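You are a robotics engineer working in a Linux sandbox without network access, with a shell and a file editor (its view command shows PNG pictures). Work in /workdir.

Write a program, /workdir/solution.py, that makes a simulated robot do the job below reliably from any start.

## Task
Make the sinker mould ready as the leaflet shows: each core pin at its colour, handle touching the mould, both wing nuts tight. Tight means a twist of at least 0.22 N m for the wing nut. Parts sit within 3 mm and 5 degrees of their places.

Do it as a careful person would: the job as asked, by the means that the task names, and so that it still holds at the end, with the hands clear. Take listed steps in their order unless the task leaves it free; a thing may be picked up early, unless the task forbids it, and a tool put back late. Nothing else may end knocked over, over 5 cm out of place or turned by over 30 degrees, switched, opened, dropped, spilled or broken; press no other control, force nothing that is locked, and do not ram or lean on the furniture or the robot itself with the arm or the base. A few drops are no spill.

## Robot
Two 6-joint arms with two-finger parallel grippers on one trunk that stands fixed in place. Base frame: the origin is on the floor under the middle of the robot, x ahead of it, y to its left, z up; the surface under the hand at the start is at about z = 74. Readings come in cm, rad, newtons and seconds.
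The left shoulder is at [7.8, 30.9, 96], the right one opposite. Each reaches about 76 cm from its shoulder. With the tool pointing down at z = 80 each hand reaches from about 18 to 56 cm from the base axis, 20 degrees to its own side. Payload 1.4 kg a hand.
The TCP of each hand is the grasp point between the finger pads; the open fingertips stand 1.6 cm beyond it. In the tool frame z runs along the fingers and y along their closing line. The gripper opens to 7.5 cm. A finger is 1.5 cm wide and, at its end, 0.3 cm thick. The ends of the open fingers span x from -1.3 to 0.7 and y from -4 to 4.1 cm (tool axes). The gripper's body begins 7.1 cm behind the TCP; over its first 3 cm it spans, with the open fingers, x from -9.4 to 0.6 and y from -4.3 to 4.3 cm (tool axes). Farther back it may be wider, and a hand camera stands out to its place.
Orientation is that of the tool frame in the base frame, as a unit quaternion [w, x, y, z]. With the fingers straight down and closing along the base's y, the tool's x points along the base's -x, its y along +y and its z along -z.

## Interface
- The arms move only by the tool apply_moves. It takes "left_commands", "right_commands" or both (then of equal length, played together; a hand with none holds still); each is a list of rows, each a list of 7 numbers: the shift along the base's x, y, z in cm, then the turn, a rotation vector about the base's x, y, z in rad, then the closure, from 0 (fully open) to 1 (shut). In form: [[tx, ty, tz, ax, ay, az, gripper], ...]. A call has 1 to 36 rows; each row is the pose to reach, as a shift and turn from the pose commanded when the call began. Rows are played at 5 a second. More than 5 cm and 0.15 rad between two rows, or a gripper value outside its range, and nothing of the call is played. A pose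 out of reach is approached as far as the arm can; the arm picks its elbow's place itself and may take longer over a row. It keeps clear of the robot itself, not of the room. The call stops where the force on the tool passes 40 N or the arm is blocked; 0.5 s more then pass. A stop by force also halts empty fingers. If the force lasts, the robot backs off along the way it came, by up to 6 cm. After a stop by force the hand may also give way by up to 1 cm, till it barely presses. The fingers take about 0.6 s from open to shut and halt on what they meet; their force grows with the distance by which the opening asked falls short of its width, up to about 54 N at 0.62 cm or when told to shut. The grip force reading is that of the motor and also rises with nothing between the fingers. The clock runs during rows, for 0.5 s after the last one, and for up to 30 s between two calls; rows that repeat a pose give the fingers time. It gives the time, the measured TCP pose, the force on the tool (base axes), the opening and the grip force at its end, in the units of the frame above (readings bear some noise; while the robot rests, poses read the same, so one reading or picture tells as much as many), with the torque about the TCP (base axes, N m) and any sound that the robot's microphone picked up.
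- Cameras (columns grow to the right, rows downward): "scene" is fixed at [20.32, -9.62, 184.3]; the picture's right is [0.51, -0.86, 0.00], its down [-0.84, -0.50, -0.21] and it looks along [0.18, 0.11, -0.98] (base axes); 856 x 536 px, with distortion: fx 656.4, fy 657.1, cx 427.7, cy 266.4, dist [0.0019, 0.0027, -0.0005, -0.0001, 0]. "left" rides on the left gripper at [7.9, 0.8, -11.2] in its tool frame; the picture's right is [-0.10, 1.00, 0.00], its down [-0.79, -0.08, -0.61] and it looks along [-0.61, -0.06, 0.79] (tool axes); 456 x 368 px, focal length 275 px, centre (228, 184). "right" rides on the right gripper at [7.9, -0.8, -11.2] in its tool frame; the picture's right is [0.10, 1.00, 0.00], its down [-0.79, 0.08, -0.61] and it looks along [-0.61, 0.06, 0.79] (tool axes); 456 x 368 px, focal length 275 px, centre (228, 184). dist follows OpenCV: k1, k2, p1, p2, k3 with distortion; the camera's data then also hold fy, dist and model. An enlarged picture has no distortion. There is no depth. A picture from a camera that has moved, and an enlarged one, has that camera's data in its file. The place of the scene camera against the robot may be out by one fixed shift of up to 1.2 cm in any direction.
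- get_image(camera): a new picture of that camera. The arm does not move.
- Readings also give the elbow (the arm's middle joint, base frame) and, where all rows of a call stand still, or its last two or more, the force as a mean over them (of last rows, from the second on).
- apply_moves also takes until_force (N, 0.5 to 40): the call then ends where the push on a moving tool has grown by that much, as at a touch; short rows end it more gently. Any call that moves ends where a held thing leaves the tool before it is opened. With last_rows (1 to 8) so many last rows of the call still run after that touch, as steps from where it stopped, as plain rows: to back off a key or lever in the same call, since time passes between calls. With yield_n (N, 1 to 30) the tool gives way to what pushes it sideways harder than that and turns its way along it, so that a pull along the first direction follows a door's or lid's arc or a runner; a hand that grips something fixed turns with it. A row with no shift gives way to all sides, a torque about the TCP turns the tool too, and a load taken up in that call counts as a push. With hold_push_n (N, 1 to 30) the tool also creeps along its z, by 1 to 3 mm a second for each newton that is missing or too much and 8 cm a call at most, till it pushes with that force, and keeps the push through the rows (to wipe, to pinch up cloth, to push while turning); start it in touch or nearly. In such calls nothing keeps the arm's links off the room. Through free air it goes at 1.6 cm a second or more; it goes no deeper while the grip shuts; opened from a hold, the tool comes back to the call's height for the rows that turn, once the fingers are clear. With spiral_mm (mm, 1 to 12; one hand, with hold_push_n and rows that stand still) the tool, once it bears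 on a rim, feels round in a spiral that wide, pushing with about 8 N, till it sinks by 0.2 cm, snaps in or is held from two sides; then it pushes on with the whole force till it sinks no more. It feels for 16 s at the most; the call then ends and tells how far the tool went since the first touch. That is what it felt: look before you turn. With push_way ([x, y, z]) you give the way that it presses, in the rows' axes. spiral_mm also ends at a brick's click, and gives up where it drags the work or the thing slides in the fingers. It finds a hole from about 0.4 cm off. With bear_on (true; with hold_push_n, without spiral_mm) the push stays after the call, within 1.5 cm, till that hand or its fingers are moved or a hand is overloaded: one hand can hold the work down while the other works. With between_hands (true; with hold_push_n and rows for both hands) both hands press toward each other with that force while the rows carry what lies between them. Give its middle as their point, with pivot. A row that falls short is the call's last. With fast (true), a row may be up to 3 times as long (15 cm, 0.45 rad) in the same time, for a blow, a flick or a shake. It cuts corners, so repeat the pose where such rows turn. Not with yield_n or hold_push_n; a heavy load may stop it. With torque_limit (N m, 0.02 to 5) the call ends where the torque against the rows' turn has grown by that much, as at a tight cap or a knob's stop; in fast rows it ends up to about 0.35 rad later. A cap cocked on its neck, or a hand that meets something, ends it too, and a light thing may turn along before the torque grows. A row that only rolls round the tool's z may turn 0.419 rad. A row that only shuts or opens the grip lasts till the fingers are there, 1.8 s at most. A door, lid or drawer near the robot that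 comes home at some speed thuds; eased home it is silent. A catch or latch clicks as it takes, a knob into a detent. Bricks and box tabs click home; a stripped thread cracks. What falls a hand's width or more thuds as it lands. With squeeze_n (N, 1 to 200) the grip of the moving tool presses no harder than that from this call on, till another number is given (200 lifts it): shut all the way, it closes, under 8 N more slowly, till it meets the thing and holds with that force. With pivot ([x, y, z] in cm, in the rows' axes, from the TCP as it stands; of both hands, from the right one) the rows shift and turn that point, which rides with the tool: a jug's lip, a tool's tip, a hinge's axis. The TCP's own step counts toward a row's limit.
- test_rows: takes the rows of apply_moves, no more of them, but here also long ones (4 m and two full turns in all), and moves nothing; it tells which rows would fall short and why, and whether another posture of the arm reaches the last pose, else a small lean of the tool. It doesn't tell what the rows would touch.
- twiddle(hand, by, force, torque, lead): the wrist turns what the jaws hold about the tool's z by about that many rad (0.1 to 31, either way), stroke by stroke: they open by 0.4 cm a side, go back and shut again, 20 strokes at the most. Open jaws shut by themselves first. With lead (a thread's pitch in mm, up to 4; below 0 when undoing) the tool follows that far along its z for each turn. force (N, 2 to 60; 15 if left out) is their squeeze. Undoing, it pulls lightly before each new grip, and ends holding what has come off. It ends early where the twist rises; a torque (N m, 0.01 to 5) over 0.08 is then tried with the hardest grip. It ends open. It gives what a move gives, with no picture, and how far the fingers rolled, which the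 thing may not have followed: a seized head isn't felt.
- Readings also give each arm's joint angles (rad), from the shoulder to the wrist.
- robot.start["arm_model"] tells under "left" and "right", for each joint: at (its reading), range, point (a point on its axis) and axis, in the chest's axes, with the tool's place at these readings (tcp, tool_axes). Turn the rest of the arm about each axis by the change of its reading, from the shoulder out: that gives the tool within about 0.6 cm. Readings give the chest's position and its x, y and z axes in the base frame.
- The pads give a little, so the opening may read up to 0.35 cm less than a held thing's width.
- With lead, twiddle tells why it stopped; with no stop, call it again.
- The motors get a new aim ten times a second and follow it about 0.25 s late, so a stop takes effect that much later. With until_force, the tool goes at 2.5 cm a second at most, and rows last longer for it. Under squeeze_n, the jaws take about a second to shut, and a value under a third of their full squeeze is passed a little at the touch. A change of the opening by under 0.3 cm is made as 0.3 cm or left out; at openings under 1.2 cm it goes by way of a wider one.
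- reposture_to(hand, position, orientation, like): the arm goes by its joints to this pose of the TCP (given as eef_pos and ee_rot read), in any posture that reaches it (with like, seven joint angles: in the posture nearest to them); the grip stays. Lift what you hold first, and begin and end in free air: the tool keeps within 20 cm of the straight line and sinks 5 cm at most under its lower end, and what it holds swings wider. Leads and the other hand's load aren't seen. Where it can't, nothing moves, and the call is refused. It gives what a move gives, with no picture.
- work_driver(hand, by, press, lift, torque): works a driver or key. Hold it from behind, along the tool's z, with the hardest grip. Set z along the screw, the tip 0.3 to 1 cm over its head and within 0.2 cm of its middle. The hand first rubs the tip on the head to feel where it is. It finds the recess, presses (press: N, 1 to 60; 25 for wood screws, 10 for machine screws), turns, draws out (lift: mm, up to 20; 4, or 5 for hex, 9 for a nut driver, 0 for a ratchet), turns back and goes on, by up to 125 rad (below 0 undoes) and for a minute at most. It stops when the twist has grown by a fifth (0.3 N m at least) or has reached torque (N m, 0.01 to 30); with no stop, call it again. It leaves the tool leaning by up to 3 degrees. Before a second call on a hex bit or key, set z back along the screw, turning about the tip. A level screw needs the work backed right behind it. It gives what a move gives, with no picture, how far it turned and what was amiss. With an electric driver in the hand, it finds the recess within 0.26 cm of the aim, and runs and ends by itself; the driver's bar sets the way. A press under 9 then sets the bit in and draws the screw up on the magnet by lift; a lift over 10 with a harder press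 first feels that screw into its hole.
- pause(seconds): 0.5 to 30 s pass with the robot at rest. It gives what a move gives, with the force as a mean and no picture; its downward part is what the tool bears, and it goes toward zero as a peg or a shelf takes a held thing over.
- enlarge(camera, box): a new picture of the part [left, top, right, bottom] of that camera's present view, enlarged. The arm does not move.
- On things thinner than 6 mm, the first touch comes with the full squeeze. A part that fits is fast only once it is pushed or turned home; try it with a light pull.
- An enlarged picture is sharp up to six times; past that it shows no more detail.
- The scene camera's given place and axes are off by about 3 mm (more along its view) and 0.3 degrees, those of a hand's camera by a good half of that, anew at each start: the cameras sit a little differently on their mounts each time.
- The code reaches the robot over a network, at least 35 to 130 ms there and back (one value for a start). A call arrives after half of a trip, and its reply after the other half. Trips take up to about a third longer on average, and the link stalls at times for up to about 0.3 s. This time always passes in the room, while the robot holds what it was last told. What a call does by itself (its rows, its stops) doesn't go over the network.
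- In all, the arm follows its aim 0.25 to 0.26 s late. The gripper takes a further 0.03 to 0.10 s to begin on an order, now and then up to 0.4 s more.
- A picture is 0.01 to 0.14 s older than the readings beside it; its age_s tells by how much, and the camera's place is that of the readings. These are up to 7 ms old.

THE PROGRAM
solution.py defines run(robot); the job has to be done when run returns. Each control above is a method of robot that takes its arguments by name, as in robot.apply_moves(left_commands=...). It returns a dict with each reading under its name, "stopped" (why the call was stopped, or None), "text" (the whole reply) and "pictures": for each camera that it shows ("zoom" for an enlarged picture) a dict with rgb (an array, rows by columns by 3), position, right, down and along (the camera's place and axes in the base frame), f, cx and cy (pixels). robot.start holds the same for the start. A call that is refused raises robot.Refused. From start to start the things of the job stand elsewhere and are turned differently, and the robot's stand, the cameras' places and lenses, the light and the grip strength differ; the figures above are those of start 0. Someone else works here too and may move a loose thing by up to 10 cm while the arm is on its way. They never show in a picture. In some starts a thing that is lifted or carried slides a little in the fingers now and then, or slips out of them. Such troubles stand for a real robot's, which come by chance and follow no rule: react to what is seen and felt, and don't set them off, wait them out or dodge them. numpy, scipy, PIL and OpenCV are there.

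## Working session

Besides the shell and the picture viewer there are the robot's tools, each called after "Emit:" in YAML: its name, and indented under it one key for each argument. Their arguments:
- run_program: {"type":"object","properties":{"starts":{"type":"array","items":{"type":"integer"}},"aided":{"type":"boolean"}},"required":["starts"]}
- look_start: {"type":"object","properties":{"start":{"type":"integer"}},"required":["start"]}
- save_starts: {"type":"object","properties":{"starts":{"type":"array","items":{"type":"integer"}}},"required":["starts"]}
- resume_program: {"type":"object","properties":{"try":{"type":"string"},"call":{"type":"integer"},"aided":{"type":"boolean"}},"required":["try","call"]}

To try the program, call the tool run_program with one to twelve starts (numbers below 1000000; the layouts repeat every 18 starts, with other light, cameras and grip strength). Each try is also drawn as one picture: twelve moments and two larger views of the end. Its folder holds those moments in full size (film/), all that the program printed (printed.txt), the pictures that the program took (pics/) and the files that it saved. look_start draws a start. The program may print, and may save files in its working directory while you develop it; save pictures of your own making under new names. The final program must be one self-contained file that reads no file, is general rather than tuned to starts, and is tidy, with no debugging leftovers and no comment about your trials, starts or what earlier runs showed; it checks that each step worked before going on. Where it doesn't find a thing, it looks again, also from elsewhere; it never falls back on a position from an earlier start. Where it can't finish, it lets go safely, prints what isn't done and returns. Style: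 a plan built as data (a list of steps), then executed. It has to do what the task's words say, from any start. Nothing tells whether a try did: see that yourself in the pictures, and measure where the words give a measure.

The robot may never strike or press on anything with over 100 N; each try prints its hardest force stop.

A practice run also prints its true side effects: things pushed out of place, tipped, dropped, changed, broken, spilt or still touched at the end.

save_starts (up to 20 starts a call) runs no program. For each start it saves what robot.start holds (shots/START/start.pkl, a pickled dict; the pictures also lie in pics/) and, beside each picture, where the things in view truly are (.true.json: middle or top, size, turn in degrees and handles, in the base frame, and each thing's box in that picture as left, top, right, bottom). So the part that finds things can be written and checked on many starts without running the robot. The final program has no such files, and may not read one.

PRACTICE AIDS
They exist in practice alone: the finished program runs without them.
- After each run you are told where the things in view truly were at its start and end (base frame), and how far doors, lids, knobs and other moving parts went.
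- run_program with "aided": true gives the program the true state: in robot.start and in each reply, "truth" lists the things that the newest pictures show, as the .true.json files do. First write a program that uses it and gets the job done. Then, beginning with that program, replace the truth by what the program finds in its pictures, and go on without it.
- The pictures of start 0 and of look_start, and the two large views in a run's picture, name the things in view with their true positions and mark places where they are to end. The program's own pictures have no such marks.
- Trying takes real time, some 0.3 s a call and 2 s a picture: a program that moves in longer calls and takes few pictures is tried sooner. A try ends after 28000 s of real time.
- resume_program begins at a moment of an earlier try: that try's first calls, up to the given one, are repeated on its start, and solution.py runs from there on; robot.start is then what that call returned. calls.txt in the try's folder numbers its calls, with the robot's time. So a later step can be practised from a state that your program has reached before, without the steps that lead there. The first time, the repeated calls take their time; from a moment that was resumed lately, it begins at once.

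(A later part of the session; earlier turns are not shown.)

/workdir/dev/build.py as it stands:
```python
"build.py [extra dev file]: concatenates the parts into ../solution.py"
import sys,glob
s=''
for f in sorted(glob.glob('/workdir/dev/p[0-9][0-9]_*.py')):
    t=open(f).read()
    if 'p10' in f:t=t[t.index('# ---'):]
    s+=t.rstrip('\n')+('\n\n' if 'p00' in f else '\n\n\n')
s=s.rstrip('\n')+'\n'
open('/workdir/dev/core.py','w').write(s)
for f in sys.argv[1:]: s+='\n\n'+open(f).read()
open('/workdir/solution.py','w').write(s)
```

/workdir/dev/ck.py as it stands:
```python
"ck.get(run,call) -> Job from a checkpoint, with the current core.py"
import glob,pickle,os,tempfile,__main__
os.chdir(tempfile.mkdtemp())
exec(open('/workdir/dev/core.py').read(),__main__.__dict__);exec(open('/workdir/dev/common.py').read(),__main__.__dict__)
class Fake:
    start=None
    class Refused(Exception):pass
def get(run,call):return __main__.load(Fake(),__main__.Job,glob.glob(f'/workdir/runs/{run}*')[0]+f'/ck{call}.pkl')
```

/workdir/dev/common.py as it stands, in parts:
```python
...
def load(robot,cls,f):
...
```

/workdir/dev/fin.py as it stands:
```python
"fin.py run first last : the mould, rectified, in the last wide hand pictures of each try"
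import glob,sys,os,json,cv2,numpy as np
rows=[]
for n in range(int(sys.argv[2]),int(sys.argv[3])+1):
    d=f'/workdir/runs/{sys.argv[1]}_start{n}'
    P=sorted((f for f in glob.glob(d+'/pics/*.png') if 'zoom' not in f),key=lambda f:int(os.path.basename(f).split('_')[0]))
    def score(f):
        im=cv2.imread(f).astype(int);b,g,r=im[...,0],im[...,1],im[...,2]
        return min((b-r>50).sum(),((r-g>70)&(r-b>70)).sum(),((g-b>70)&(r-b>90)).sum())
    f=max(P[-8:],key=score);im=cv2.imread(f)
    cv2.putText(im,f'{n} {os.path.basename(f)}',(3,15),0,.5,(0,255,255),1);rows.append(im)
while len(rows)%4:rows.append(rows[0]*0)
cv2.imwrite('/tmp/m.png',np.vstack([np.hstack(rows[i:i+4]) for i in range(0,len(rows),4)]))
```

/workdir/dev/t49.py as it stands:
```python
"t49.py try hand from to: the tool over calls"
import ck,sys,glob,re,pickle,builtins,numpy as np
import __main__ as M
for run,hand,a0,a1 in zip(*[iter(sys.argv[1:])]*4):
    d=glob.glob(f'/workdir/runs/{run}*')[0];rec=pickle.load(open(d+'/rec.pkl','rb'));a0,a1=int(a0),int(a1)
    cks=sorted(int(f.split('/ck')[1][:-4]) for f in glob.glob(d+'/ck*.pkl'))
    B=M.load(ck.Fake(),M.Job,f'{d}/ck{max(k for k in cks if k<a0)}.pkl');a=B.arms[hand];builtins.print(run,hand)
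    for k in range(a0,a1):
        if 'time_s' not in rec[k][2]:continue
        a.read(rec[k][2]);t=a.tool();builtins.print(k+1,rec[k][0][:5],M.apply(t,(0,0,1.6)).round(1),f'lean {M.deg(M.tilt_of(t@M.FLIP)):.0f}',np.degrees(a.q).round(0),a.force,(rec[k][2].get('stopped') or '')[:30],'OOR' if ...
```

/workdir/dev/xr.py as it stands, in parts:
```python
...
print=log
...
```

```bash
cd /workdir/dev; python build.py; cp ../solution.py good_073.py; ./S 073 | cut -c1-420; python fin.py 073 600 611
```

```text
== 073_start600 2189 calls 1589s
  (rec3) 111:mw (SURP1,drag1) 
  129 tip in fixture [-11.14  -0.38   2.35]
   (check1,SURP1,drag1) 
  160 tip in fixture [11.2  -0.34  2.22]
   (check1) 
  182 apply_moves stopped in row 4 (left hand): the arm was blocked; the commanded pose is now the measured one
   (SURP1,drag1) 
  182 tip in fixture [-11.39  -0.48   2.11]
   (check1) 188:ld 234:rd 
  255 UNSETTLED grasp [-0.1  -0.02  0.07] (0.1, 0.1)
  272 UNSETTLED align [-0.05  0.04 -0.16] (0.05, 0.16)
  284 UNSETTLED align [ 0.07 -0.04 -0.03] (0.05, 0.16)
   314:mw 314:1 365:2 
  396 UNSETTLED align [-0.   -0.02  0.05] (0.05, 0.16)
   432:3 475:4 532:5 
  568 UNSETTLED align [-0.04  0.01  0.08] (0.05, 0.16)
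   600:6 642:tw 642:to 
  682 UNSETTLED grasp [ 0.02 -0.    0.1 ] (0.1, 0.1)
   (regri5) 
  881 UNSETTLED align [-0.1  -0.09  0.07] (0.06, 0.16)
  892 UNSETTLED align [-0.01 -0.    0.1 ] (0.06, 0.16)
   (rec1) 
  973 top on the mould: not as it should be: top on the mould
   977:to 
  1044 UNSETTLED align [ 0.45 -0.16  1.32] (0.06, 0.16)
  1055 UNSETTLED align [ 0.57 -0.2   1.21] (0.06, 0.16)
  1066 UNSETTLED align [ 0.41 -0.58  1.13] (0.06, 0.16)
  1077 UNSETTLED align [ 0.4  -0.57 -0.5 ] (0.06, 0.16)
  1088 UNSETTLED align [ 0.44 -0.42  0.13] (0.06, 0.16)
  1125 UNSETTLED grasp [-0.3 -0.2 -0.2] (0.1, 0.1)
   (regri6) 1359:cb 1359:lw 1422:rw 1480:ln 1533:rn 1588:lnT (take_14,tq2) 1784:rnT (take_11) 
  1932 right nut tight: the nut is not on its stud
   1936:rnT (take_3,tq2) 2000:mi (SURP1,drag1) 
  2019 tip in fixture [11.41 -3.08 -1.26]
   (check1,SURP1,drag1) 
  2047 tip in fixture [-11.5   -3.11  -0.91]
   (check1,SURP1,drag1) 
  2077 tip in fixture [11.64 -3.13 -1.12]
   (check1) 2082:ha 
  2089 pushed to [-7.7  -6.12 -0.18] [-1.3  0.   1.5] lean 15
  2096 pushed to [-4.68 -6.13 -0.19] [-2.4  0.4  0.3] lean 15
  2105 pushed to [-1.41 -6.15 -0.29] [-0.9 -1.3  1.9] lean 16
  2115 pushed to [ 1.71 -6.14 -0.33] [-4.5 -3.   1. ] lean 15
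  2125 pushed to [ 4.62 -6.   -0.38] [-1.2  1.2  0.6] lean 15
  2135 pushed to [ 7.78 -5.91 -0.42] [0.2 1.9 0.7] lean 15
  2189 The mould is ready.
== 073_start601 1544 calls 1239s
  (rec3) 119:mw (SURP1,drag1) 
  138 tip in fixture [-11.21  -0.5    2.38]
   (check1,SURP1,drag1) 
  163 tip in fixture [11.28 -0.12  2.19]
   (check1) 169:ld 
  187 UNSETTLED grasp [0.2  0.01 0.48] (0.25, 0.2)
   240:rd 295:mw 295:1 
  325 UNSETTLED align [-0.03  0.02  0.07] (0.05, 0.16)
  337 UNSETTLED align [-0.02  0.03  0.06] (0.05, 0.16)
   366:2 412:3 469:4 
  488 UNSETTLED grasp [-0.05 -0.01 -0.15] (0.1, 0.1)
  505 UNSETTLED align [ 0.01  0.01 -0.17] (0.05, 0.16)
   529:5 582:6 652:tw 652:to 
  688 UNSETTLED grasp [0.1  0.02 0.21] (0.1, 0.1)
   (regri1) 762:cb 762:lw 810:rw 859:ln 904:rn 966:lnT (take_14,tq2) 1167:rnT (take_14,tq2) 1366:mi (SURP1,drag1) 
  1384 tip in fixture [11.45 -3.08 -1.09]
   (check1,SURP1,drag1) 
  1410 tip in fixture [-11.42  -3.1   -1.07]
   (check1,SURP1,drag1) 
  1436 tip in fixture [11.54 -3.11 -1.37]
   (check1) 1441:ha 
  1448 pushed to [-7.72 -6.1  -0.45] [-4.3  2.7 -0.4] lean 15
  1459 pushed to [-4.49 -6.19 -0.44] [-5.8 -4.9  1.1] lean 16
  1468 pushed to [-1.36 -6.06 -0.48] [-3.1 -1.8  0.8] lean 16
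  1476 pushed to [ 1.59 -6.03 -0.51] [-1.8 -0.1  0.4] lean 15
  1483 pushed to [ 4.72 -5.95 -0.29] [-0.7  1.8  0.5] lean 15
  1490 pushed to [ 7.57 -5.9  -0.44] [-2.4 -0.7  1. ] lean 15
  1544 The mould is ready.
== 073_start602 1623 calls 1291s
  (rec3) 119:mw (SURP1,drag1) 
  138 tip in fixture [-11.26  -0.24   2.21]
   (check1,SURP1,drag1) 
  169 tip in fixture [11.02 -0.36  2.52]
   (check1,SURP1,drag1) 
  194 tip in fixture [-11.33  -0.55   2.04]
   (check1) 200:ld 
  220 UNSETTLED grasp [ 0.03 -0.   -0.14] (0.1, 0.1)
   246:rd 290:mw 290:1 339:2 380:3 425:4 
  443 UNSETTLED grasp [0.01 0.   0.14] (0.1, 0.1)
   476:5 
  518 UNSETTLED align [-0.01 -0.    0.11] (0.05, 0.16)
   545:6 
  563 UNSETTLED grasp [-0.04 -0.01 -0.1 ] (0.1, 0.1)
   604:tw 604:to (set_d1) 
  707 UNSETTLED grasp [ 0.02 -0.03  0.14] (0.1, 0.1)
   (regri1) 736:cb 736:lw 795:rw 845:ln 
  894 UNSETTLED align [-0.01 -0.05 -0.1 ] (0.06, 0.16)
  906 UNSETTLED align [0.1  0.07 0.35] (0.06, 0.16)
   933:rn (set_d2) 1047:lnT (take_14,tq2) 1250:rnT (take_14,tq2) 1447:mi (SURP1,drag1) 
  1465 tip in fixture [11.67 -3.07 -0.95]
   (check1,SURP1,drag1) 
  1494 tip in fixture [-11.57  -3.06  -0.8 ]
   (check1,SURP1,drag1) 
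  1522 tip in fixture [11.5  -3.11 -1.1 ]
   (check1) 1527:ha 
  1534 pushed to [-7.7  -6.06 -0.49] [-5.6  0.2  1. ] lean 16
  1542 pushed to [-4.72 -6.06 -0.48] [-3.8  0.3  1. ] lean 15
  1550 pushed to [-1.53 -6.09 -0.44] [-6.3  1.7  1.3] lean 15
  1558 pushed to [ 1.4  -6.09 -0.45] [-2.8 -0.5  0.7] lean 16
  1566 pushed to [ 4.45 -6.11 -0.3 ] [-5.2  2.  -0.1] lean 15
  1576 pushed to [ 7.64 -6.15 -0.4 ] [-6.5 -3.6  0.9] lean 15
  1623 The mould is ready.
== 073_start603 1514 calls 1254s
  (rec3) 111:mw (SURP1,drag1) 
  130 tip in fixture [-11.22  -0.35   2.24]
   (check1,SURP1,drag1) 
  163 tip in fixture [11.31 -0.33  2.26]
   (check1,SURP1,drag1) 
  184 tip in fixture [-11.23  -0.37   2.29]
   (check1) 190:ld 
  208 UNSETTLED grasp [0.   0.01 0.13] (0.1, 0.1)
   242:rd 
  260 UNSETTLED grasp [-0.04 -0.01  0.18] (0.1, 0.1)
   312:mw 312:1 360:2 
  379 UNSETTLED grasp [-0.01  0.02 -0.08] (0.1, 0.1)
   418:3 469:4 530:5 
  548 UNSETTLED grasp [-0.03 -0.01  0.11] (0.1, 0.1)
   586:6 652:tw 652:to 
  692 UNSETTLED align [0.05 0.03 0.03] (0.06, 0.16)
   732:cb 732:lw 
  770 UNSETTLED align [0.04 0.05 0.13] (0.06, 0.16)
   792:rw 835:ln 883:rn 936:lnT (take_14,tq2) 1132:rnT (take_14,tq2) 1334:mi (SURP1,drag1) 
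  1353 tip in fixture [11.37 -3.07 -1.02]
   (check1,SURP1,drag1) 
  1380 tip in fixture [-11.57  -3.06  -0.86]
   (check1,SURP1,drag1) 
  1406 tip in fixture [11.55 -3.1  -1.28]
   (check1) 1411:ha 
  1420 pushed to [-7.67 -6.   -0.47] [-5.8  3.9  0.4] lean 15
  1429 pushed to [-4.63 -6.05 -0.45] [-6.3  4.  -0.3] lean 17
  1437 pushed to [-1.56 -6.07 -0.44] [-5.2  2.5  0.4] lean 15
  1447 pushed to [ 1.69 -6.02 -0.46] [0.7 3.1 0.8] lean 16
  1455 pushed to [ 4.73 -5.94 -0.48] [-1.2  0.9  0.3] lean 15
  1462 pushed to [ 7.67 -5.92 -0.38] [-4.7 -1.6  0.7] lean 16
  1514 The mould is ready.
== 073_start604 1509 calls 1214s
  (rec3) 119:mw (SURP1,drag1) 
  142 tip in fixture [-11.25  -0.41   2.13]
   (check1,SURP1,drag1) 
  164 tip in fixture [11.26 -0.72  2.12]
   (check1) 170:ld 
  267 UNSETTLED align [-0.04 -0.02 -0.08] (0.05, 0.16)
   305:rd 356:mw 356:1 396:2 464:3 513:4 561:5 608:6 659:tw 659:to 
  699 UNSETTLED align [0.02 0.   0.18] (0.06, 0.16)
   734:cb 734:lw 
  766 UNSETTLED align [-0.07 -0.06 -0.1 ] (0.06, 0.16)
   792:rw 848:ln 897:rn 961:lnT (take_14,tq2) 1160:rnT (take_14,tq2) 1360:mi (SURP1,drag1) 
  1382 tip in fixture [-11.72  -3.13  -0.98]
   (check1,SURP1,drag1) 
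  1408 tip in fixture [11.67 -3.12 -1.3 ]
   (check1) 1413:ha 
  1420 pushed to [-7.9  -6.07 -0.46] [ 0.6 -2.3  1. ] lean 14
  1428 pushed to [-4.81 -6.14 -0.6 ] [-2.4 -1.   1.5] lean 15
  1436 pushed to [-1.81 -6.15 -0.37] [-3.8  3.2  1.3] lean 15
  1446 pushed to [ 1.72 -6.11 -0.53] [-4.  -2.3  0.7] lean 16
  1454 pushed to [ 4.8  -6.   -0.58] [-3.1 -2.6  1.1] lean 16
  1461 pushed to [ 7.85 -5.95 -0.31] [-4.2 -1.8 -0.1] lean 16
  1509 The mould is ready.
== 073_start605 1621 calls 1329s
  (rec3) 111:mw (SURP1,drag1) 
  130 tip in fixture [-11.23  -0.54   2.2 ]
   (check1,SURP1,drag1) 
  158 tip in fixture [11.29 -0.46  2.06]
   (check1) 164:ld 284:rd 330:mw 330:1 376:2 421:3 478:4 
  496 UNSETTLED grasp [-0.01 -0.01 -0.11] (0.1, 0.1)
   527:5 587:6 635:tw 635:to 
  659 apply_moves stopped in row 8 (right hand): the held thing left the tool; the commanded pose is now the mea
  659 top on the mould: stopped in row 8 (right hand): the held thing left the tool; the commanded pose is now the measured one
   (rec1) 667:to (regri1) 
  801 UNSETTLED grasp [-0.06 -0.03  0.11] (0.1, 0.1)
   (regri1) 829:cb 829:lw 878:rw 924:ln 979:rn (SURP1) 
  1004 UNSETTLED grasp [0.01 0.01 0.1 ] (0.1, 0.1)
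   1047:lnT (take_14,tq2) 1240:rnT (take_14,tq2) 1443:mi (SURP1,drag1) 
  1462 tip in fixture [11.5  -3.08 -0.84]
   (check1,SURP1,drag1) 
  1489 tip in fixture [-11.5   -3.05  -0.95]
   (check1,SURP1,drag1) 
  1514 tip in fixture [11.68 -3.12 -1.26]
   (check1) 1519:ha 
  1527 pushed to [-7.69 -6.02 -0.29] [ 0.4 -1.8  0.9] lean 15
  1535 pushed to [-4.71 -6.08 -0.13] [-2.5  0.2  2.2] lean 15
  1544 pushed to [-1.55 -6.11 -0.19] [-0.3 -2.   0.9] lean 15
  1554 pushed to [ 1.6  -6.04 -0.27] [-5.9 -3.1  1.3] lean 15
  1562 pushed to [ 4.57 -5.94 -0.5 ] [-2.9 -1.1  0.8] lean 16
  1569 pushed to [ 7.58 -5.91 -0.3 ] [-3.3 -0.7  1.4] lean 16
  1621 The mould is ready.
== 073_start606 1688 calls 1287s
  (rec3) 119:mw 
  132 UNSETTLED approach [ 0.06 -0.01  0.27] (0.25, 0.18)
   (SURP1,drag1) 
  145 tip in fixture [-11.16  -0.39   2.04]
   (check1,SURP1,drag1) 
  175 tip in fixture [11.29 -0.36  2.4 ]
   (check1,SURP1,drag1) 
  197 tip in fixture [-11.47  -0.66   2.01]
   (check1) 203:ld 
  223 UNSETTLED grasp [ 0.01 -0.01 -0.17] (0.1, 0.1)
   257:rd 
  277 UNSETTLED grasp [ 0.06  0.04 -0.14] (0.1, 0.1)
   (touch1) 
  327 UNSETTLED align [-0.02 -0.03 -0.03] (0.05, 0.16)
   349:mw 349:1 404:2 444:3 506:4 
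  524 UNSETTLED grasp [ 0.   -0.01 -0.13] (0.1, 0.1)
  541 UNSETTLED align [-0.22  0.29 -0.42] (0.05, 0.16)
   572:5 
  590 UNSETTLED grasp [-0.12 -0.   -0.13] (0.1, 0.1)
   637:6 689:tw 689:to 
  731 UNSETTLED align [ 0.04 -0.    0.1 ] (0.06, 0.16)
   777:cb 777:lw 839:rw 885:ln 
  907 UNSETTLED grasp [ 0.03  0.03 -0.13] (0.1, 0.1)
   944:rn 
  961 UNSETTLED grasp [ 0.09 -0.02  0.21] (0.1, 0.3)
  967 right nut on its stud: there is no room for the fingers at the nut
   971:rn (touch1) 1055:lnT (take_14,tq2) 1248:rnT (take_14,tq2) 1450:mi (SURP1,drag1) 
  1467 tip in fixture [11.51 -3.08 -0.91]
   (check1,SURP1,drag1) 
  1495 tip in fixture [-11.49  -3.1   -0.93]
   (check1,SURP1,drag1) 
  1525 tip in fixture [11.43 -3.1  -0.9 ]
   (check1,SURP1,drag1) 
  1551 tip in fixture [-11.73  -3.14  -0.97]
   (check1,SURP1,drag1) 
  1574 tip in fixture [11.54 -3.11 -1.31]
   (check1) 1579:ha 
  1586 pushed to [-7.7  -6.11 -0.5 ] [-5.3  1.7  0.7] lean 15
  1594 pushed to [-4.68 -6.14 -0.4 ] [-6.3  3.   1. ] lean 15
  1602 pushed to [-1.67 -6.13 -0.37] [ 0.6 -2.1  0.2] lean 16
  1614 pushed to [ 1.63 -6.18 -0.36] [-1.1 -0.3  1.3] lean 15
  1622 pushed to [ 4.53 -6.02 -0.41] [-2.4  0.3  1.2] lean 15
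  1630 pushed to [ 7.71 -5.94 -0.34] [-2.3 -1.1  0.1] lean 15
  1688 The mould is ready.
== 073_start607 2005 calls 1534s
  (rec3) 111:mw (SURP1,drag1) 
  130 tip in fixture [-11.05  -0.39   2.65]
   (check1,SURP1,drag1) 
  163 tip in fixture [11.19 -0.12  2.35]
   (check1,SURP1,drag1) 
  194 tip in fixture [-11.2   -0.52   2.51]
   (check1,SURP1,drag1) 
  216 tip in fixture [11.1  -0.49  2.26]
   (check1) 222:ld 284:rd 
  302 UNSETTLED grasp [ 0.14 -0.01 -0.09] (0.1, 0.1)
  319 UNSETTLED align [0.   0.   0.04] (0.05, 0.16)
  355 UNSETTLED align [-0.07  0.12  0.26] (0.05, 0.16)
   371:mw 371:1 415:2 
  446 UNSETTLED align [-0.05  0.04 -0.04] (0.05, 0.16)
  458 UNSETTLED align [-0.05  0.08  0.03] (0.05, 0.16)
   481:3 525:4 
  543 UNSETTLED grasp [ 0.09 -0.02 -0.1 ] (0.1, 0.1)
   574:5 
  592 UNSETTLED grasp [ 0.02 -0.02  0.13] (0.1, 0.1)
   630:6 675:tw (set_d1,SURP1,drag1) 
  720 tip in fixture [-5.08 -4.4   1.68]
   (check1) 726:to (regri1,rec1) 
  846 top on the mould: not as it should be: red pin in groove 2
   850:2 
  872 UNSETTLED set_down [-0.22 -0.33 -0.86] (0.4, 0.15)
   (set_d1,rec1) 
  887 red pin in groove 2: the red pin is not where it was
   891:2 945:to 
  985 UNSETTLED grasp [ 0.01 -0.04 -0.11] (0.1, 0.1)
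   (regri2) 1095:cb (SURP1,drag1) 
  1108 tip in fixture [-9.95 -8.75  0.62]
   (check1) 1113:lw 1174:rw 1217:ln 
  1241 UNSETTLED grasp [-0.01 -0.13 -0.12] (0.1, 0.1)
  1258 UNSETTLED align [-0.   -0.03 -0.11] (0.06, 0.16)
   1285:rn 1345:lnT (take_14,tq2) 1552:rnT (take_14,tq2) 1764:mi 
  1779 apply_moves stopped in row 4 (right hand): the arm was blocked (hand on something outside); the commanded 
   (SURP1,drag1) 
  1779 tip in fixture [11.58 -3.13 -1.56]
   (check1,SURP1,drag1) 
  1802 tip in fixture [11.43 -3.07 -1.16]
   (check1,SURP1,drag1) 
  1828 tip in fixture [-11.57  -3.    -0.56]
   (check1,SURP1,drag1) 
  1857 tip in fixture [11.46 -2.97 -0.67]
   (check1,SURP1,drag1) 
  1883 tip in fixture [-11.35  -2.99  -0.49]
   (check1,SURP1,drag1) 
  1906 tip in fixture [11.53 -3.08 -1.16]
   (check1) 1911:ha 
  1916 pushed to [-7.66 -6.09 -0.23] [1.  2.9 2.1] lean 28
  1924 pushed to [-4.52 -6.   -0.2 ] [1.2 3.4 1.2] lean 24
  1932 pushed to [-1.68 -5.96 -0.43] [2.2 2.8 0.6] lean 19
  1941 pushed to [ 1.42 -5.92 -0.33] [2.  2.2 0. ] lean 16
  1948 pushed to [ 4
== 073_start608 1468 calls 1191s
  (rec3) 111:mw (SURP1,drag1) 
  127 tip in fixture [-11.35  -0.43   2.33]
   (check1) 
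  146 apply_moves stopped in row 4 (right hand): the arm was blocked; the commanded pose is now the measured one
   (SURP1,drag1) 
  146 tip in fixture [11.33 -0.54  2.19]
   (check1,SURP1,drag1) 
  166 tip in fixture [11.31 -0.45  2.08]
   (check1) 172:ld 227:rd (touch1) 281:mw 281:1 
  300 UNSETTLED grasp [-0.02 -0.    0.1 ] (0.1, 0.1)
  317 UNSETTLED align [0.02 0.03 0.07] (0.05, 0.16)
   354:2 404:3 453:4 505:5 560:6 600:tw 600:to 674:cb 674:lw 729:rw 776:ln 839:rn (set_d1) 921:lnT (take_14,tq2) 1118:rnT (take_14,tq2) 1318:mi 
  1334 apply_moves stopped in row 4 (right hand): the arm was blocked (hand on something outside); the commanded 
   (SURP1,drag1) 
  1334 tip in fixture [11.4  -3.12 -1.41]
   (check1) 
  1352 apply_moves stopped in row 4 (right hand): the arm was blocked (hand on something outside); the commanded 
   (SURP1,drag1) 
  1352 tip in fixture [11.57 -3.13 -1.36]
   (check1) 
  1370 apply_moves stopped in row 4 (right hand): the arm was blocked (hand on something outside); the commanded 
   (SURP1,drag1) 
  1370 tip in fixture [11.49 -3.13 -1.32]
   (check1) 1375:ha 
  1382 pushed to [-7.76 -5.98 -0.47] [-2.6  0.9  0.7] lean 15
  1389 pushed to [-4.62 -6.07 -0.26] [-4.3  2.6  1. ] lean 16
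  1396 pushed to [-1.6  -6.09 -0.19] [-3.6  0.7  1.1] lean 16
  1405 pushed to [ 1.77 -6.04 -0.39] [-2.7 -1.1  0.8] lean 16
  1413 pushed to [ 4.8  -5.95 -0.63] [-2.1 -0.1  1.3] lean 15
  1420 pushed to [ 7.69 -5.95 -0.32] [-1.4  0.1  0.9] lean 15
  1468 The mould is ready.
== 073_start609 1659 calls 1292s
  (rec3) 111:mw 
  124 UNSETTLED approach [0.02 0.   0.22] (0.25, 0.18)
   (SURP1,drag1) 
  137 tip in fixture [-11.23  -0.32   2.09]
   (check1,SURP1,drag1) 
  162 tip in fixture [11.3  -0.53  2.12]
   (check1) 168:ld 230:rd 288:mw (SURP1,drag1) 
  303 tip in fixture [-11.37  -0.52   1.91]
   (check1,SURP1,drag1) 
  325 tip in fixture [11.34 -0.57  2.21]
   (check1) 331:1 
  351 UNSETTLED grasp [0.03 0.02 0.07] (0.1, 0.1)
   391:2 431:3 475:4 535:5 581:6 
  611 UNSETTLED align [ 0.04 -0.01 -0.09] (0.05, 0.16)
  623 UNSETTLED align [-0.07  0.09 -0.05] (0.05, 0.16)
  635 UNSETTLED align [ 0.1  -0.08  0.17] (0.05, 0.16)
   661:tw 661:to 
  699 UNSETTLED grasp [0.26 0.02 0.1 ] (0.1, 0.1)
  717 UNSETTLED align [ 0.11 -0.02  0.15] (0.06, 0.16)
   (regri1) 797:cb 797:lw 
  818 UNSETTLED grasp [-0.07 -0.02  0.14] (0.1, 0.1)
   853:rw 
  873 UNSETTLED grasp [-0.11  0.    0.05] (0.1, 0.1)
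   898:ln 962:rn 
  987 UNSETTLED grasp [0.   0.01 0.14] (0.1, 0.1)
   (set_d1) 1054:lnT (take_14,tq2) 1254:rnT (take_14,tq2) 1447:mi (SURP1,drag1) 
  1468 tip in fixture [-11.31  -3.08  -0.92]
   (check1,SURP1,drag1) 
  1497 tip in fixture [11.56 -3.13 -1.19]
   (check1,SURP1,drag1) 
  1524 tip in fixture [-11.61  -3.05  -0.93]
   (check1,SURP1,drag1) 
  1549 tip in fixture [11.42 -3.08 -1.14]
   (check1) 1554:ha 
  1561 pushed to [-7.62 -6.03 -0.31] [-4.6  1.1  0.1] lean 16
  1569 pushed to [-4.5  -6.06 -0.26] [ 0.7 -1.8  2.2] lean 15
  1577 pushed to [-1.47 -6.06 -0.22] [ 1.7 -3.2  1.5] lean 16
  1585 pushed to [ 1.51 -6.09 -0.29] [ 3.7 -4.9  1.3] lean 16
  1595 pushed to [ 4.92 -6.11 -0.39] [-8.4 -6.3  0.3] lean 15
  1602 pushed to [ 8.03 -5.93 -0.43] [-3.7 -2.   1. ] lean 16
  1659 The mould is ready.
== 073_start610 1445 calls 1188s
  (rec3) 119:mw 119:ld 180:rd 226:mw 226:1 280:2 330:3 375:4 442:5 501:6 554:tw 554:to 631:cb 631:lw 694:rw 732:ln (set_d1) 821:rn (set_d2) 945:lnT (take_14,tq2) 1138:rnT (take_14,tq2) 1349:mi 1349:ha 
  1355 pushed to [-7.74 -5.94 -0.42] [-3.6  1.  -0.4] lean 15
  1363 pushed to [-4.89 -5.99 -0.49] [-4.1  1.1  0.1] lean 15
  1373 pushed to [-1.37 -6.02 -0.33] [-0.2  1.4  0.2] lean 15
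  1380 pushed to [ 1.62 -6.   -0.42] [-4.  -2.4  0.7] lean 16
  1388 pushed to [ 4.59 -5.98 -0.45] [-1.5 -0.4  0.4] lean 15
  1396 pushed to [ 7.86 -5.98 -0.56] [-2.7 -0.8 -0.1] lean 15
  1445 The mould is ready.
== 073_start611 1405 calls 1187s
  (rec3) 111:mw 111:ld 160:rd 
  182 UNSETTLED grasp [ 0.02  0.02 -0.14] (0.1, 0.1)
   228:mw 228:1 287:2 334:3 376:4 430:5 469:6 526:tw 526:to 
  555 UNSETTLED grasp [-0.01  0.    0.1 ] (0.1, 0.1)
   (regri1) 632:cb 632:lw 
  655 UNSETTLED grasp [-0.05  0.04  0.12] (0.1, 0.1)
   689:rw 739:ln 
  797 UNSETTLED align [0.06 0.06 0.26] (0.06, 0.16)
   815:rn 
  838 UNSETTLED grasp [-0.06  0.01 -0.06] (0.1, 0.1)
   (set_d1) 903:lnT (take_14,tq2) 1104:rnT (take_14,tq2) 1306:mi 1306:ha 
  1312 pushed to [-7.75 -5.99 -0.61] [-3.4  0.3 -0.3] lean 16
  1319 pushed to [-4.7  -6.02 -0.41] [-3.3  2.1  0.6] lean 15
  1327 pushed to [-1.78 -6.02 -0.66] [-1.7  0.   0.8] lean 16
  1337 pushed to [ 1.89 -6.06 -0.38] [-4.5 -2.2  1. ] lean 14
  1346 pushed to [ 4.97 -6.01 -0.56] [-1.6  0.1  0.1] lean 16
  1354 pushed to [ 7.99 -6.   -0.51] [-2.2 -0.7  0.3] lean 15
  1405 The mould is ready.
```

View /tmp/m.png

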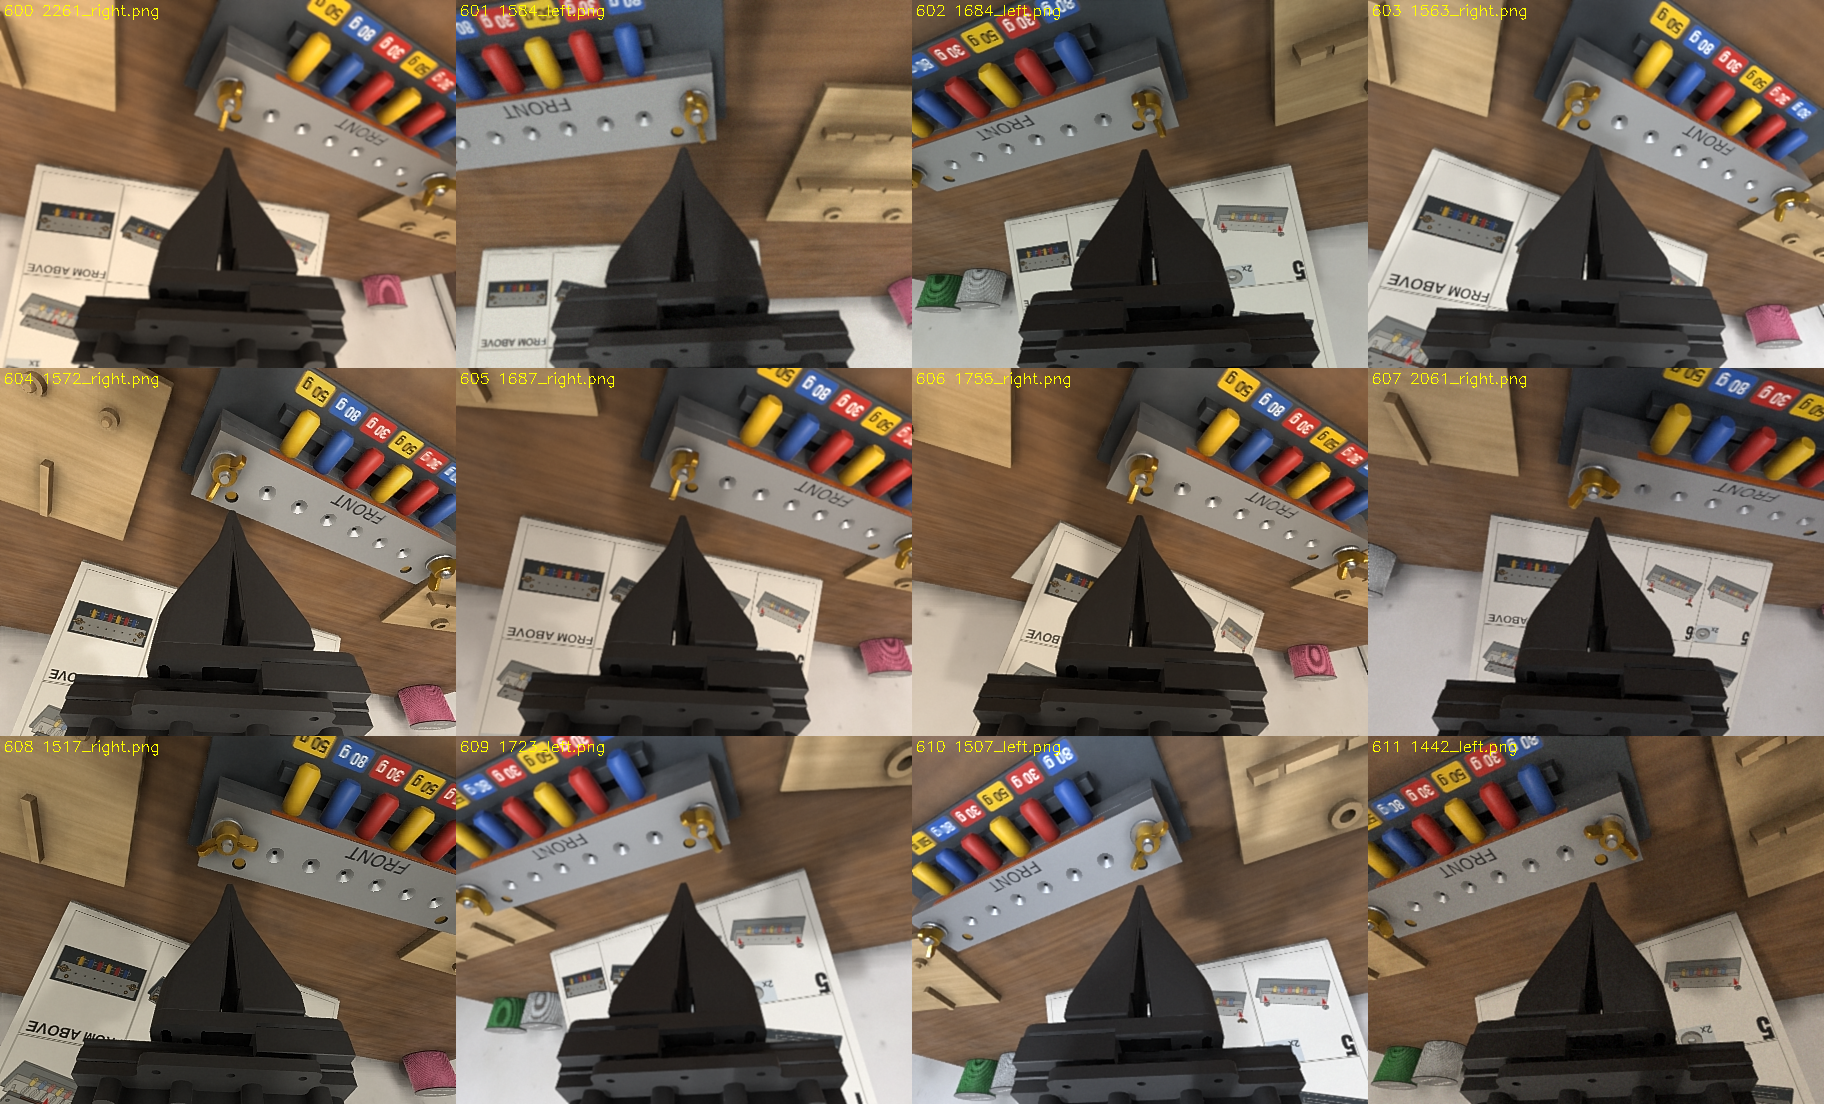

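```bash
cd /workdir/dev; ./r t49.py 073_start608 right 1324 1335 073_start608 right 1342 1353 073_start608 right 134 147 073_start607 right 1768 1780 | cut -c1-130; python - <<'E'
import pickle
rec=pickle.load(open('/workdir/runs/073_start608/rec.pkl','rb'))
print(rec[1332][2]['text'][:700]);print(rec[1333][2]['text'][:700]);print(rec[1333][1])
E
```

```text
073_start608 right
1325 apply [ 46.  -16.7  75.5] lean 16 [ 27.  38.  16. -69.  -6. -69.] [-10.8  -3.4  -0.9]  
1326 apply [ 46.1 -16.7  75.6] lean 16 [ 27.  38.  16. -69.  -7. -69.] [-15.1  -5.4   2.2]  
1327 apply [ 46.2 -16.7  75.6] lean 16 [ 27.  38.  16. -69.  -7. -69.] [-19.1  -5.4   0.4]  
1328 apply [ 46.2 -16.6  75.6] lean 16 [ 27.  39.  16. -69.  -7. -69.] [-21.4  -6.1   2.9]  
1329 apply [ 46.3 -16.6  75.6] lean 16 [ 27.  39.  16. -69.  -7. -69.] [-21.8  -5.4   3.6]  
1330 apply [ 46.4 -16.6  75.6] lean 16 [ 27.  39.  16. -69.  -7. -69.] [-24.   -6.    4.3]  
1331 apply [ 46.4 -16.6  75.7] lean 16 [ 27.  39.  16. -69.  -7. -69.] [-25.4  -5.5   2.7]  
1332 apply [ 46.4 -16.6  75.7] lean 16 [ 27.  39.  16. -69.  -7. -69.] [-22.8  -5.2   2.1]  
1333 apply [ 46.5 -16.5  75.7] lean 16 [ 27.  39.  16. -69.  -7. -69.] [-24.9  -6.3   2.8]  
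1334 apply [ 46.2 -16.7  75.6] lean 16 [ 27.  39.  16. -68.  -6. -69.] [-0.7  0.1  0.3] stopped in row 4 (right hand): 
1335 apply [ 45.5 -16.6  75.5] lean 16 [ 28.  37.  18. -70.  -7. -68.] [ 2.   1.3 -1.7]  
073_start608 right
1343 apply [ 45.3 -16.8  75.7] lean 17 [ 28.  36.  20. -72.  -6. -69.] [-7.4 -1.9  2.3]  
1344 apply [ 46.1 -16.5  75.9] lean 17 [ 28.  37.  18. -71.  -7. -69.] [-7.7 -3.1  3.4]  
1345 apply [ 46.1 -16.6  75.7] lean 16 [ 27.  38.  16. -68.  -6. -69.] [-9.2 -1.9  2.4]  
1346 apply [ 46.2 -16.6  75.7] lean 16 [ 27.  38.  16. -69.  -7. -69.] [-7.8 -2.8 -1.2]  
1347 apply [ 46.2 -16.7  75.7] lean 16 [ 27.  38.  16. -69.  -7. -69.] [-13.2  -3.4  -0.5]  
1348 apply [ 46.3 -16.6  75.8] lean 16 [ 27.  38.  16. -69.  -7. -69.] [-14.2  -4.3   1.3]  
1349 apply [ 46.3 -16.6  75.8] lean 16 [ 27.  38.  16. -69.  -7. -69.] [-15.9  -2.   -2.6]  
1350 apply [ 46.4 -16.6  75.8] lean 16 [ 27.  38.  16. -69.  -7. -69.] [-15.6  -2.5  -0.2]  
1351 apply [ 46.4 -16.6  75.8] lean 16 [ 27.  38.  16. -69.  -7. -69.] [-18.9  -5.6  -1.3]  
1352 apply [ 46.1 -16.7  75.7] lean 16 [ 27.  38.  16. -68.  -6. -69.] [-0.1  0.5  0. ] stopped in row 4 (right hand): 
1353 apply [ 45.5 -16.8  75.8] lean 16 [ 28.  37.  19. -70.  -7. -69.] [-0.2 -1.7 -0.4]  
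073_start608 right
135 repos [ 27.1 -48.   95.5] lean 5 [-39.   6.  10. -20.   0. -11.] [-2.   1.9 -1.2]  
136 apply [ 50.8 -15.4  84. ] lean 10 [ 19.  49. -28. -32.  -1.   1.] [-4.1  0.1  0.5]  
138 apply [ 50.8 -15.4  79.5] lean 10 [ 19.  52. -22. -39.  -1.   1.] [2.9 1.8 0.2]  
139 apply [ 51.2 -15.9  79.2] lean 10 [ 18.  52. -22. -40.  -1.   2.] [-2.  -1.6  0.5]  
140 apply [ 50.8 -15.9  79.2] lean 10 [ 18.  52. -22. -39.  -0.   2.] [-6.  -1.8 -0.1]  
141 apply [ 50.7 -15.8  79.2] lean 10 [ 18.  52. -22. -39.   0.   2.] [2.7 2.2 0.2]  
142 apply [ 50.7 -15.6  79.2] lean 11 [ 18.  50. -19. -42.  -0.   2.] [12.1  2.9 -0.1]  
143 apply [ 50.4 -15.7  79.2] lean 11 [ 18.  50. -18. -43.  -0.   2.] [14.1  5.1 -1. ]  
144 apply [ 50.4 -15.7  79.2] lean 11 [ 18.  49. -17. -43.  -0.   2.] [13.5  3.8 -1.5]  
145 apply [ 50.3 -15.7  79.2] lean 12 [ 18.  49. -16. -44.  -0.   2.] [17.4  5.9 -0.1]  
146 apply [ 50.6 -15.6  79.2] lean 12 [ 18.  49. -16. -45.  -0.   2.] [-1.2 -0.3 -0.5] stopped in row 4 (right hand): 
147 apply [ 50.7 -15.6  79.2] lean 12 [ 18.  49. -16. -45.  -0.   2.] [-0.7 -0.2  0. ]  
073_start607 right
1769 apply [ 43.7 -22.8  75.5] lean 17 [ 18.  30.  32. -79.  -4. -74.] [-5.2 -1.   1.7]  
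1770 apply [ 44.3 -22.3  75.6] lean 17 [ 18.  31.  30. -78.  -4. -74.] [-6.7 -3.2  2.2]  
1771 apply [ 44.4 -22.5  75.4] lean 16 [ 17.  32.  28. -76.  -4. -74.] [-9.2 -0.4  2.1]  
1772 apply [ 44.5 -22.4  75.5] lean 16 [ 18.  32.  28. -76.  -4. -74.] [-5.3 -1.4 -4.5]  
1773 apply [ 44.6 -22.5  75.5] lean 16 [ 18.  32.  28. -76.  -4. -74.] [-11.3  -0.4  -2.3]  
1774 apply [ 44.6 -22.4  75.6] lean 16 [ 18.  32.  28. -76.  -4. -74.] [-15.   -3.4  -2.8]  
1775 apply [ 44.7 -22.4  75.6] lean 16 [ 18.  32.  28. -76.  -4. -74.] [-20.1  -2.6   0.3]  
1776 apply [ 44.7 -22.4  75.6] lean 16 [ 17.  32.  28. -76.  -4. -74.] [-21.   -2.5   1.6]  
1777 apply [ 44.8 -22.4  75.6] lean 16 [ 18.  32.  28. -76.  -4. -74.] [-19.8  -2.7   2.2]  
1778 apply [ 44.8 -22.4  75.6] lean 16 [ 18.  32.  28. -76.  -4. -74.] [-24.   -3.7   2.6]  
1779 apply [ 44.5 -22.5  75.5] lean 16 [ 18.  32.  28. -75.  -4. -74.] [-0.7  0.4  0.2] stopped in row 4 (right hand): 
1780 apply [ 44.1 -22.5  75.8] lean 17 [ 18.  30.  30. -77.  -4. -74.] [ 0.2 -0.2  0.3]  Traceback (most recent call last):
  File "<stdin>", line 3, in <module>
KeyError: 'text'
```

```bash
cd /workdir/dev; ./L 073_start600 640 1360 | grep -v "miss.*pin\|miss dowel" | cut -c1-170 | head -120
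```

```text
[642 466s] CHECKPOINT before top within reach
[642 466s] CHECKPOINT before top on the mould
[682 485s] UNSETTLED grasp [ 0.02 -0.    0.1 ] (0.1, 0.1)
[692 490s] < regrip red pin True  
[692 490s] < mend True 
[725 507s] < regrip red pin True  
[725 507s] < mend True 
[758 522s] < regrip red pin True  
[758 522s] < mend True 
[793 537s] < regrip red pin True  
[793 537s] < mend True 
[833 555s] < regrip red pin True  
[833 555s] < mend True 
[845 561s] < plan_route top [ 59.7 -32.   76.9] tilt 0 yaw -82 right cost 3.5 lean 14 w 5.8 open 7.5 rel 7.2 goal lean 0 goal lean 14 stop None 
[863 571s] < pick w 5.75 held [0.27 0.16 1.75] vs plan [ 0.27 -0.01 -0.03 -0.01  0.02 -0.01] 
[881 582s] UNSETTLED align [-0.1  -0.09  0.07] (0.06, 0.16)
[892 588s] UNSETTLED align [-0.01 -0.    0.1 ] (0.06, 0.16)
[902 593s] < align [-0.09  0.13  3.93] z-axis [0.   0.01 1.  ] F [-2.3 -3.1 -5.6] [] 
[908 609s] < engage [ 0.11 -0.31  2.58] z-axis [-0.08  0.05  1.  ] F [-1.  -0.3 -1.9] [] 
[912 619s] < sink [0.01 0.3  1.69] z-axis [-0.03  0.01  1.  ] F [-3.  -3.2  0.6] [] 
[917 623s] < miss top None [] 
[919 625s] < miss top GONE [] 
[921 626s] < miss top GONE [] 
[923 628s] < miss top GONE [] 
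[923 628s] < mend False 
[923 628s] < mend False 
[923 628s] < mend False 
[923 628s] < mend False 
[923 628s] < mend False 
[927 643s] recognise [46.66  0.12 77.7 ] -> ('top', array([46.84,  0.25, 79.53]), 8, -90) cpu 10.7
[927 643s] < refind None cpu 11
```

```bash
cd /workdir/dev; cat common.py | head -70; python - <<'E'
import pickle
rec=pickle.load(open('/workdir/runs/073_start608/rec.pkl','rb'))
print(rec[1333][2]);print(rec[1333][1])
E
grep -h "blocked" ../runs/06[3-6]*/log.txt | cut -c1-140 | head -20
```

```text
import pickle,time,traceback
np.set_printoptions(precision=2,suppress=True,linewidth=170)
exec(open('/workdir/dev/dbg.py').read())
def stock(B,right=True):
    for a in B.arms.values(): a.resync();B.park(a)
    for h,F in(('right',(B.mould,B.clamp_board)),('left',(B.pin_board,))):
        a=B.arms[h];P=B.survey(a,SURVEY)
        for f in F:
            ok=B.locate(f,a,P);log(f.name,ok,f.T[:2,3],round(deg(yaw_of(f.T)),1));B.calibrate(a,f)
        if h=='right': B.labels=B.read_labels();B.stock_clamps()
        else: B.calibrate(a,B.mould);B.stock_pins()
    B.hunt('dowel',2,B.pin_board.T[:3,3]);B.hunt('nut',2,B.clamp_board.T[:3,3])
    for p in B.parts:log(p.name,p.middle().round(1),round(deg(tilt_of(p.T))),round(deg(yaw_of(p.T))))
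class Pk(pickle.Pickler):
    def persistent_id(s,o):
        if o is STATE.get('robot'):return 'robot'
        return CONST.get(id(o))
def consts():
    c={'MOULD':MOULD,'PB':PIN_BOARD,'CB':CLAMP_BOARD}
    for k,v in KINDS.items():c['k'+k]=v;c['s'+k]=v.shape
    return c
CONST={id(v):k for k,v in consts().items()}
def save(B,tag=''):
    STATE['robot']=B.robot;V=[(a,a.__dict__.pop('wide',0),a.__dict__.pop('views',0),a.__dict__.pop('reply')) for a in B.arms.values()]
    Pk(open(f"ck{STATE['calls']}.pkl",'wb')).dump((B.__dict__|{'arms':{h:a.__dict__ for h,a in B.arms.items()}},B.active and B.active.hand) if 0 else plain(B));log('CHECKPOINT',tag)
    for a,w,v,r in V:a.wide,a.views,a.reply=w,v,r
def plain(B):
    fx=list(B.fixtures)
    return dict(x=B.belief.x,P=B.belief.P,arms={h:{k:v for k,v in a.__dict__.items() if k not in('robot','belief','seen')} for h,a in B.arms.items()},
      parts=[dict(p.__dict__,anchor=fx.index(p.anchor)) for p in B.parts],active=B.active and B.active.hand,holding=B.holding and B.parts.index(B.holding),
      rest={k:v for k,v in B.__dict__.items() if k not in('robot','belief','arms','mould','pin_board','clamp_board','fixtures','parts','active','holding','done','plan')},calls=STATE['calls'],done={t:B.parts.index(p) if p in B.parts else -1 for t,p in getattr(B,'done',{}).items()})
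def load(robot,cls,f):
    class U(pickle.Unpickler):
        def persistent_load(s,k):return consts()[k]
    d=U(open(f,'rb')).load();st=robot.start;robot.start=pickle.load(open('/workdir/shots/0/start.pkl','rb'));B=cls(robot);robot.start=st
    B.belief.x,B.belief.P=d['x'],d['P'];STATE['calls']=d['calls']
    for h,a in B.arms.items():a.__dict__.update(d['arms'][h]);a.failed=getattr(a,'failed',[])
    for f in B.fixtures:f.found=True
    for q in d['parts']:
        p=Part.__new__(Part);p.confirmed=False;p.__dict__.update(q);p.anchor=B.fixtures[q['anchor']];B.parts.append(p)
    B.active=B.arms.get(d['active']);B.holding=None if d['holding'] is None else B.parts[d['holding']];B.__dict__.update(d['rest']);B.done={t:B.parts[i] if i>=0 else B.mould for t,i in d.get('done',{}).items()}
    if 'origin' in B.__dict__:
        B.origins={f.name:f.T for f in B.fixtures}|{'mould':B.origin};B.leaflet=B.origin@frame((0,17,-3))
    if any(p.name=='top' and norm(gap(p.T,B.clamp_board.T@TOP_REST)[:3])>2 for p in B.parts):B.top_is_off()
    B.mould.closed=any(p.name=='top' for p in B.done.values())
    return B
def tru(name,B=None,near=None):
    "true centre in the true mould frame"
    if not STATE['truth0']:return ''
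    tr=STATE['truth'];m=([t for t in tr if t['name']=='sinker mould'] or [STATE['mould']])[0];M=flat(*m['centre'][:2],77,rad(m['yaw']))@frame((0,2.1,0))
    return [(apply(inv(M),t['centre']).round(2).tolist(),t['tilt'],round(t['yaw']-m['yaw'])) for t in tr if name in t['name'] and norm(apply(inv(M),t['centre']))<16]
def mv(m): return m and f'{m.arm.hand} cost {m.cost:.1f} lean {deg(tilt_of(m.pick@FLIP)):.0f} w {m.width:.1f} open {m.opening:.1f} rel {m.release:.1f} goal lean {deg(tilt_of(m.goal@inv(inv(m.pick)@m.part)@FLIP)) if 0 else 0}'
def where(B,a): 
    T=inv(B.mould.T)@a.tool()@B.held;return f'{T[:3,3]} z-axis {T[:3,2]} F {a.force}'
{'stopped': 'stopped in row 4 (right hand): the arm was blocked (hand on something outside); the commanded pose is now the measured one', 'time_s': 1852.7, 'left_eef_pos': [26.62, 47.58, 96.87], 'left_ee_rot': [0.036, -0.26, 0.965, -0.011], 'left_force': [0.4, -0.1, -0.2], 'left_wrist_torque': [0.0, -0.02, 0.01], 'left_gripper_width': 4.35, 'left_gripper_force': 0.0, 'left_joint angles': [-0.709, 0.108, 0.0, 1.745, 1.23, 1.52, -0.182], 'left_elbow': [9.69, 33.2, 122.2], 'right_eef_pos': [45.71, -16.21, 76.98], 'right_ee_rot': [-0.091, 0.733, -0.668, 0.094], 'right_force': [-0.7, 0.1, 0.3], 'right_wrist_torque': [0.02, 0.12, 0.04], 'right_gripper_width': 0.0, 'right_gripper_force': 43.8, 'right_joint angles': [0.476, 0.675, 0.0, 1.847, 0.382, 1.682, -1.203], 'right_elbow': [22.4, -21.48, 116.59], "right joints allow a turn about the tool's z of": [3.316, -0.698], 'chest position': [0.01, 0.01, 96.0], 'chest axes': [[1.0, 0.0001, 0.0], [-0.0001, 1.0, 0.0], [0.0, 0.0, 1.0]], 'stops so far': 2, 'stopped in row 4 (right hand)': 'the arm was blocked (hand on something outside); the commanded pose is now the measured one'}
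{'right_commands': [[0.17167639464484807, 0.06801028058268166, 0.2883309717939113, 0.0028178071700590878, -0.01002138945432687, -0.00026795916242947646, 1.0], [0.3412437918566269, 0.13514436545086816, 0.5785892065443079, 0.005642934830974907, -0.02003827602631699, -0.0005547741599922205, 1.0], [0.48489576311308724, 0.19198278680971903, 0.8288986143898285, 0.008070362184162228, -0.028620546585587336, -0.0008156106982037236, 1.0], [0.48489576311308724, 0.19198278680971903, 0.8288986143898285, 0.008070362184162228, -0.028620546585587336, -0.0008156106982037236, 1.0]], 'fast': True}
[1515 1159s]   ! apply_moves stopped in row 4 (left hand): the arm was blocked; the commanded pose is now the measured one
[185 215s]   ! apply_moves stopped in row 4 (left hand): the arm was blocked; the commanded pose is now the measured one
[1531 1134s]   ! apply_moves stopped in row 4 (right hand): the arm was blocked (hand on something outside); the commanded pose is now the m
```

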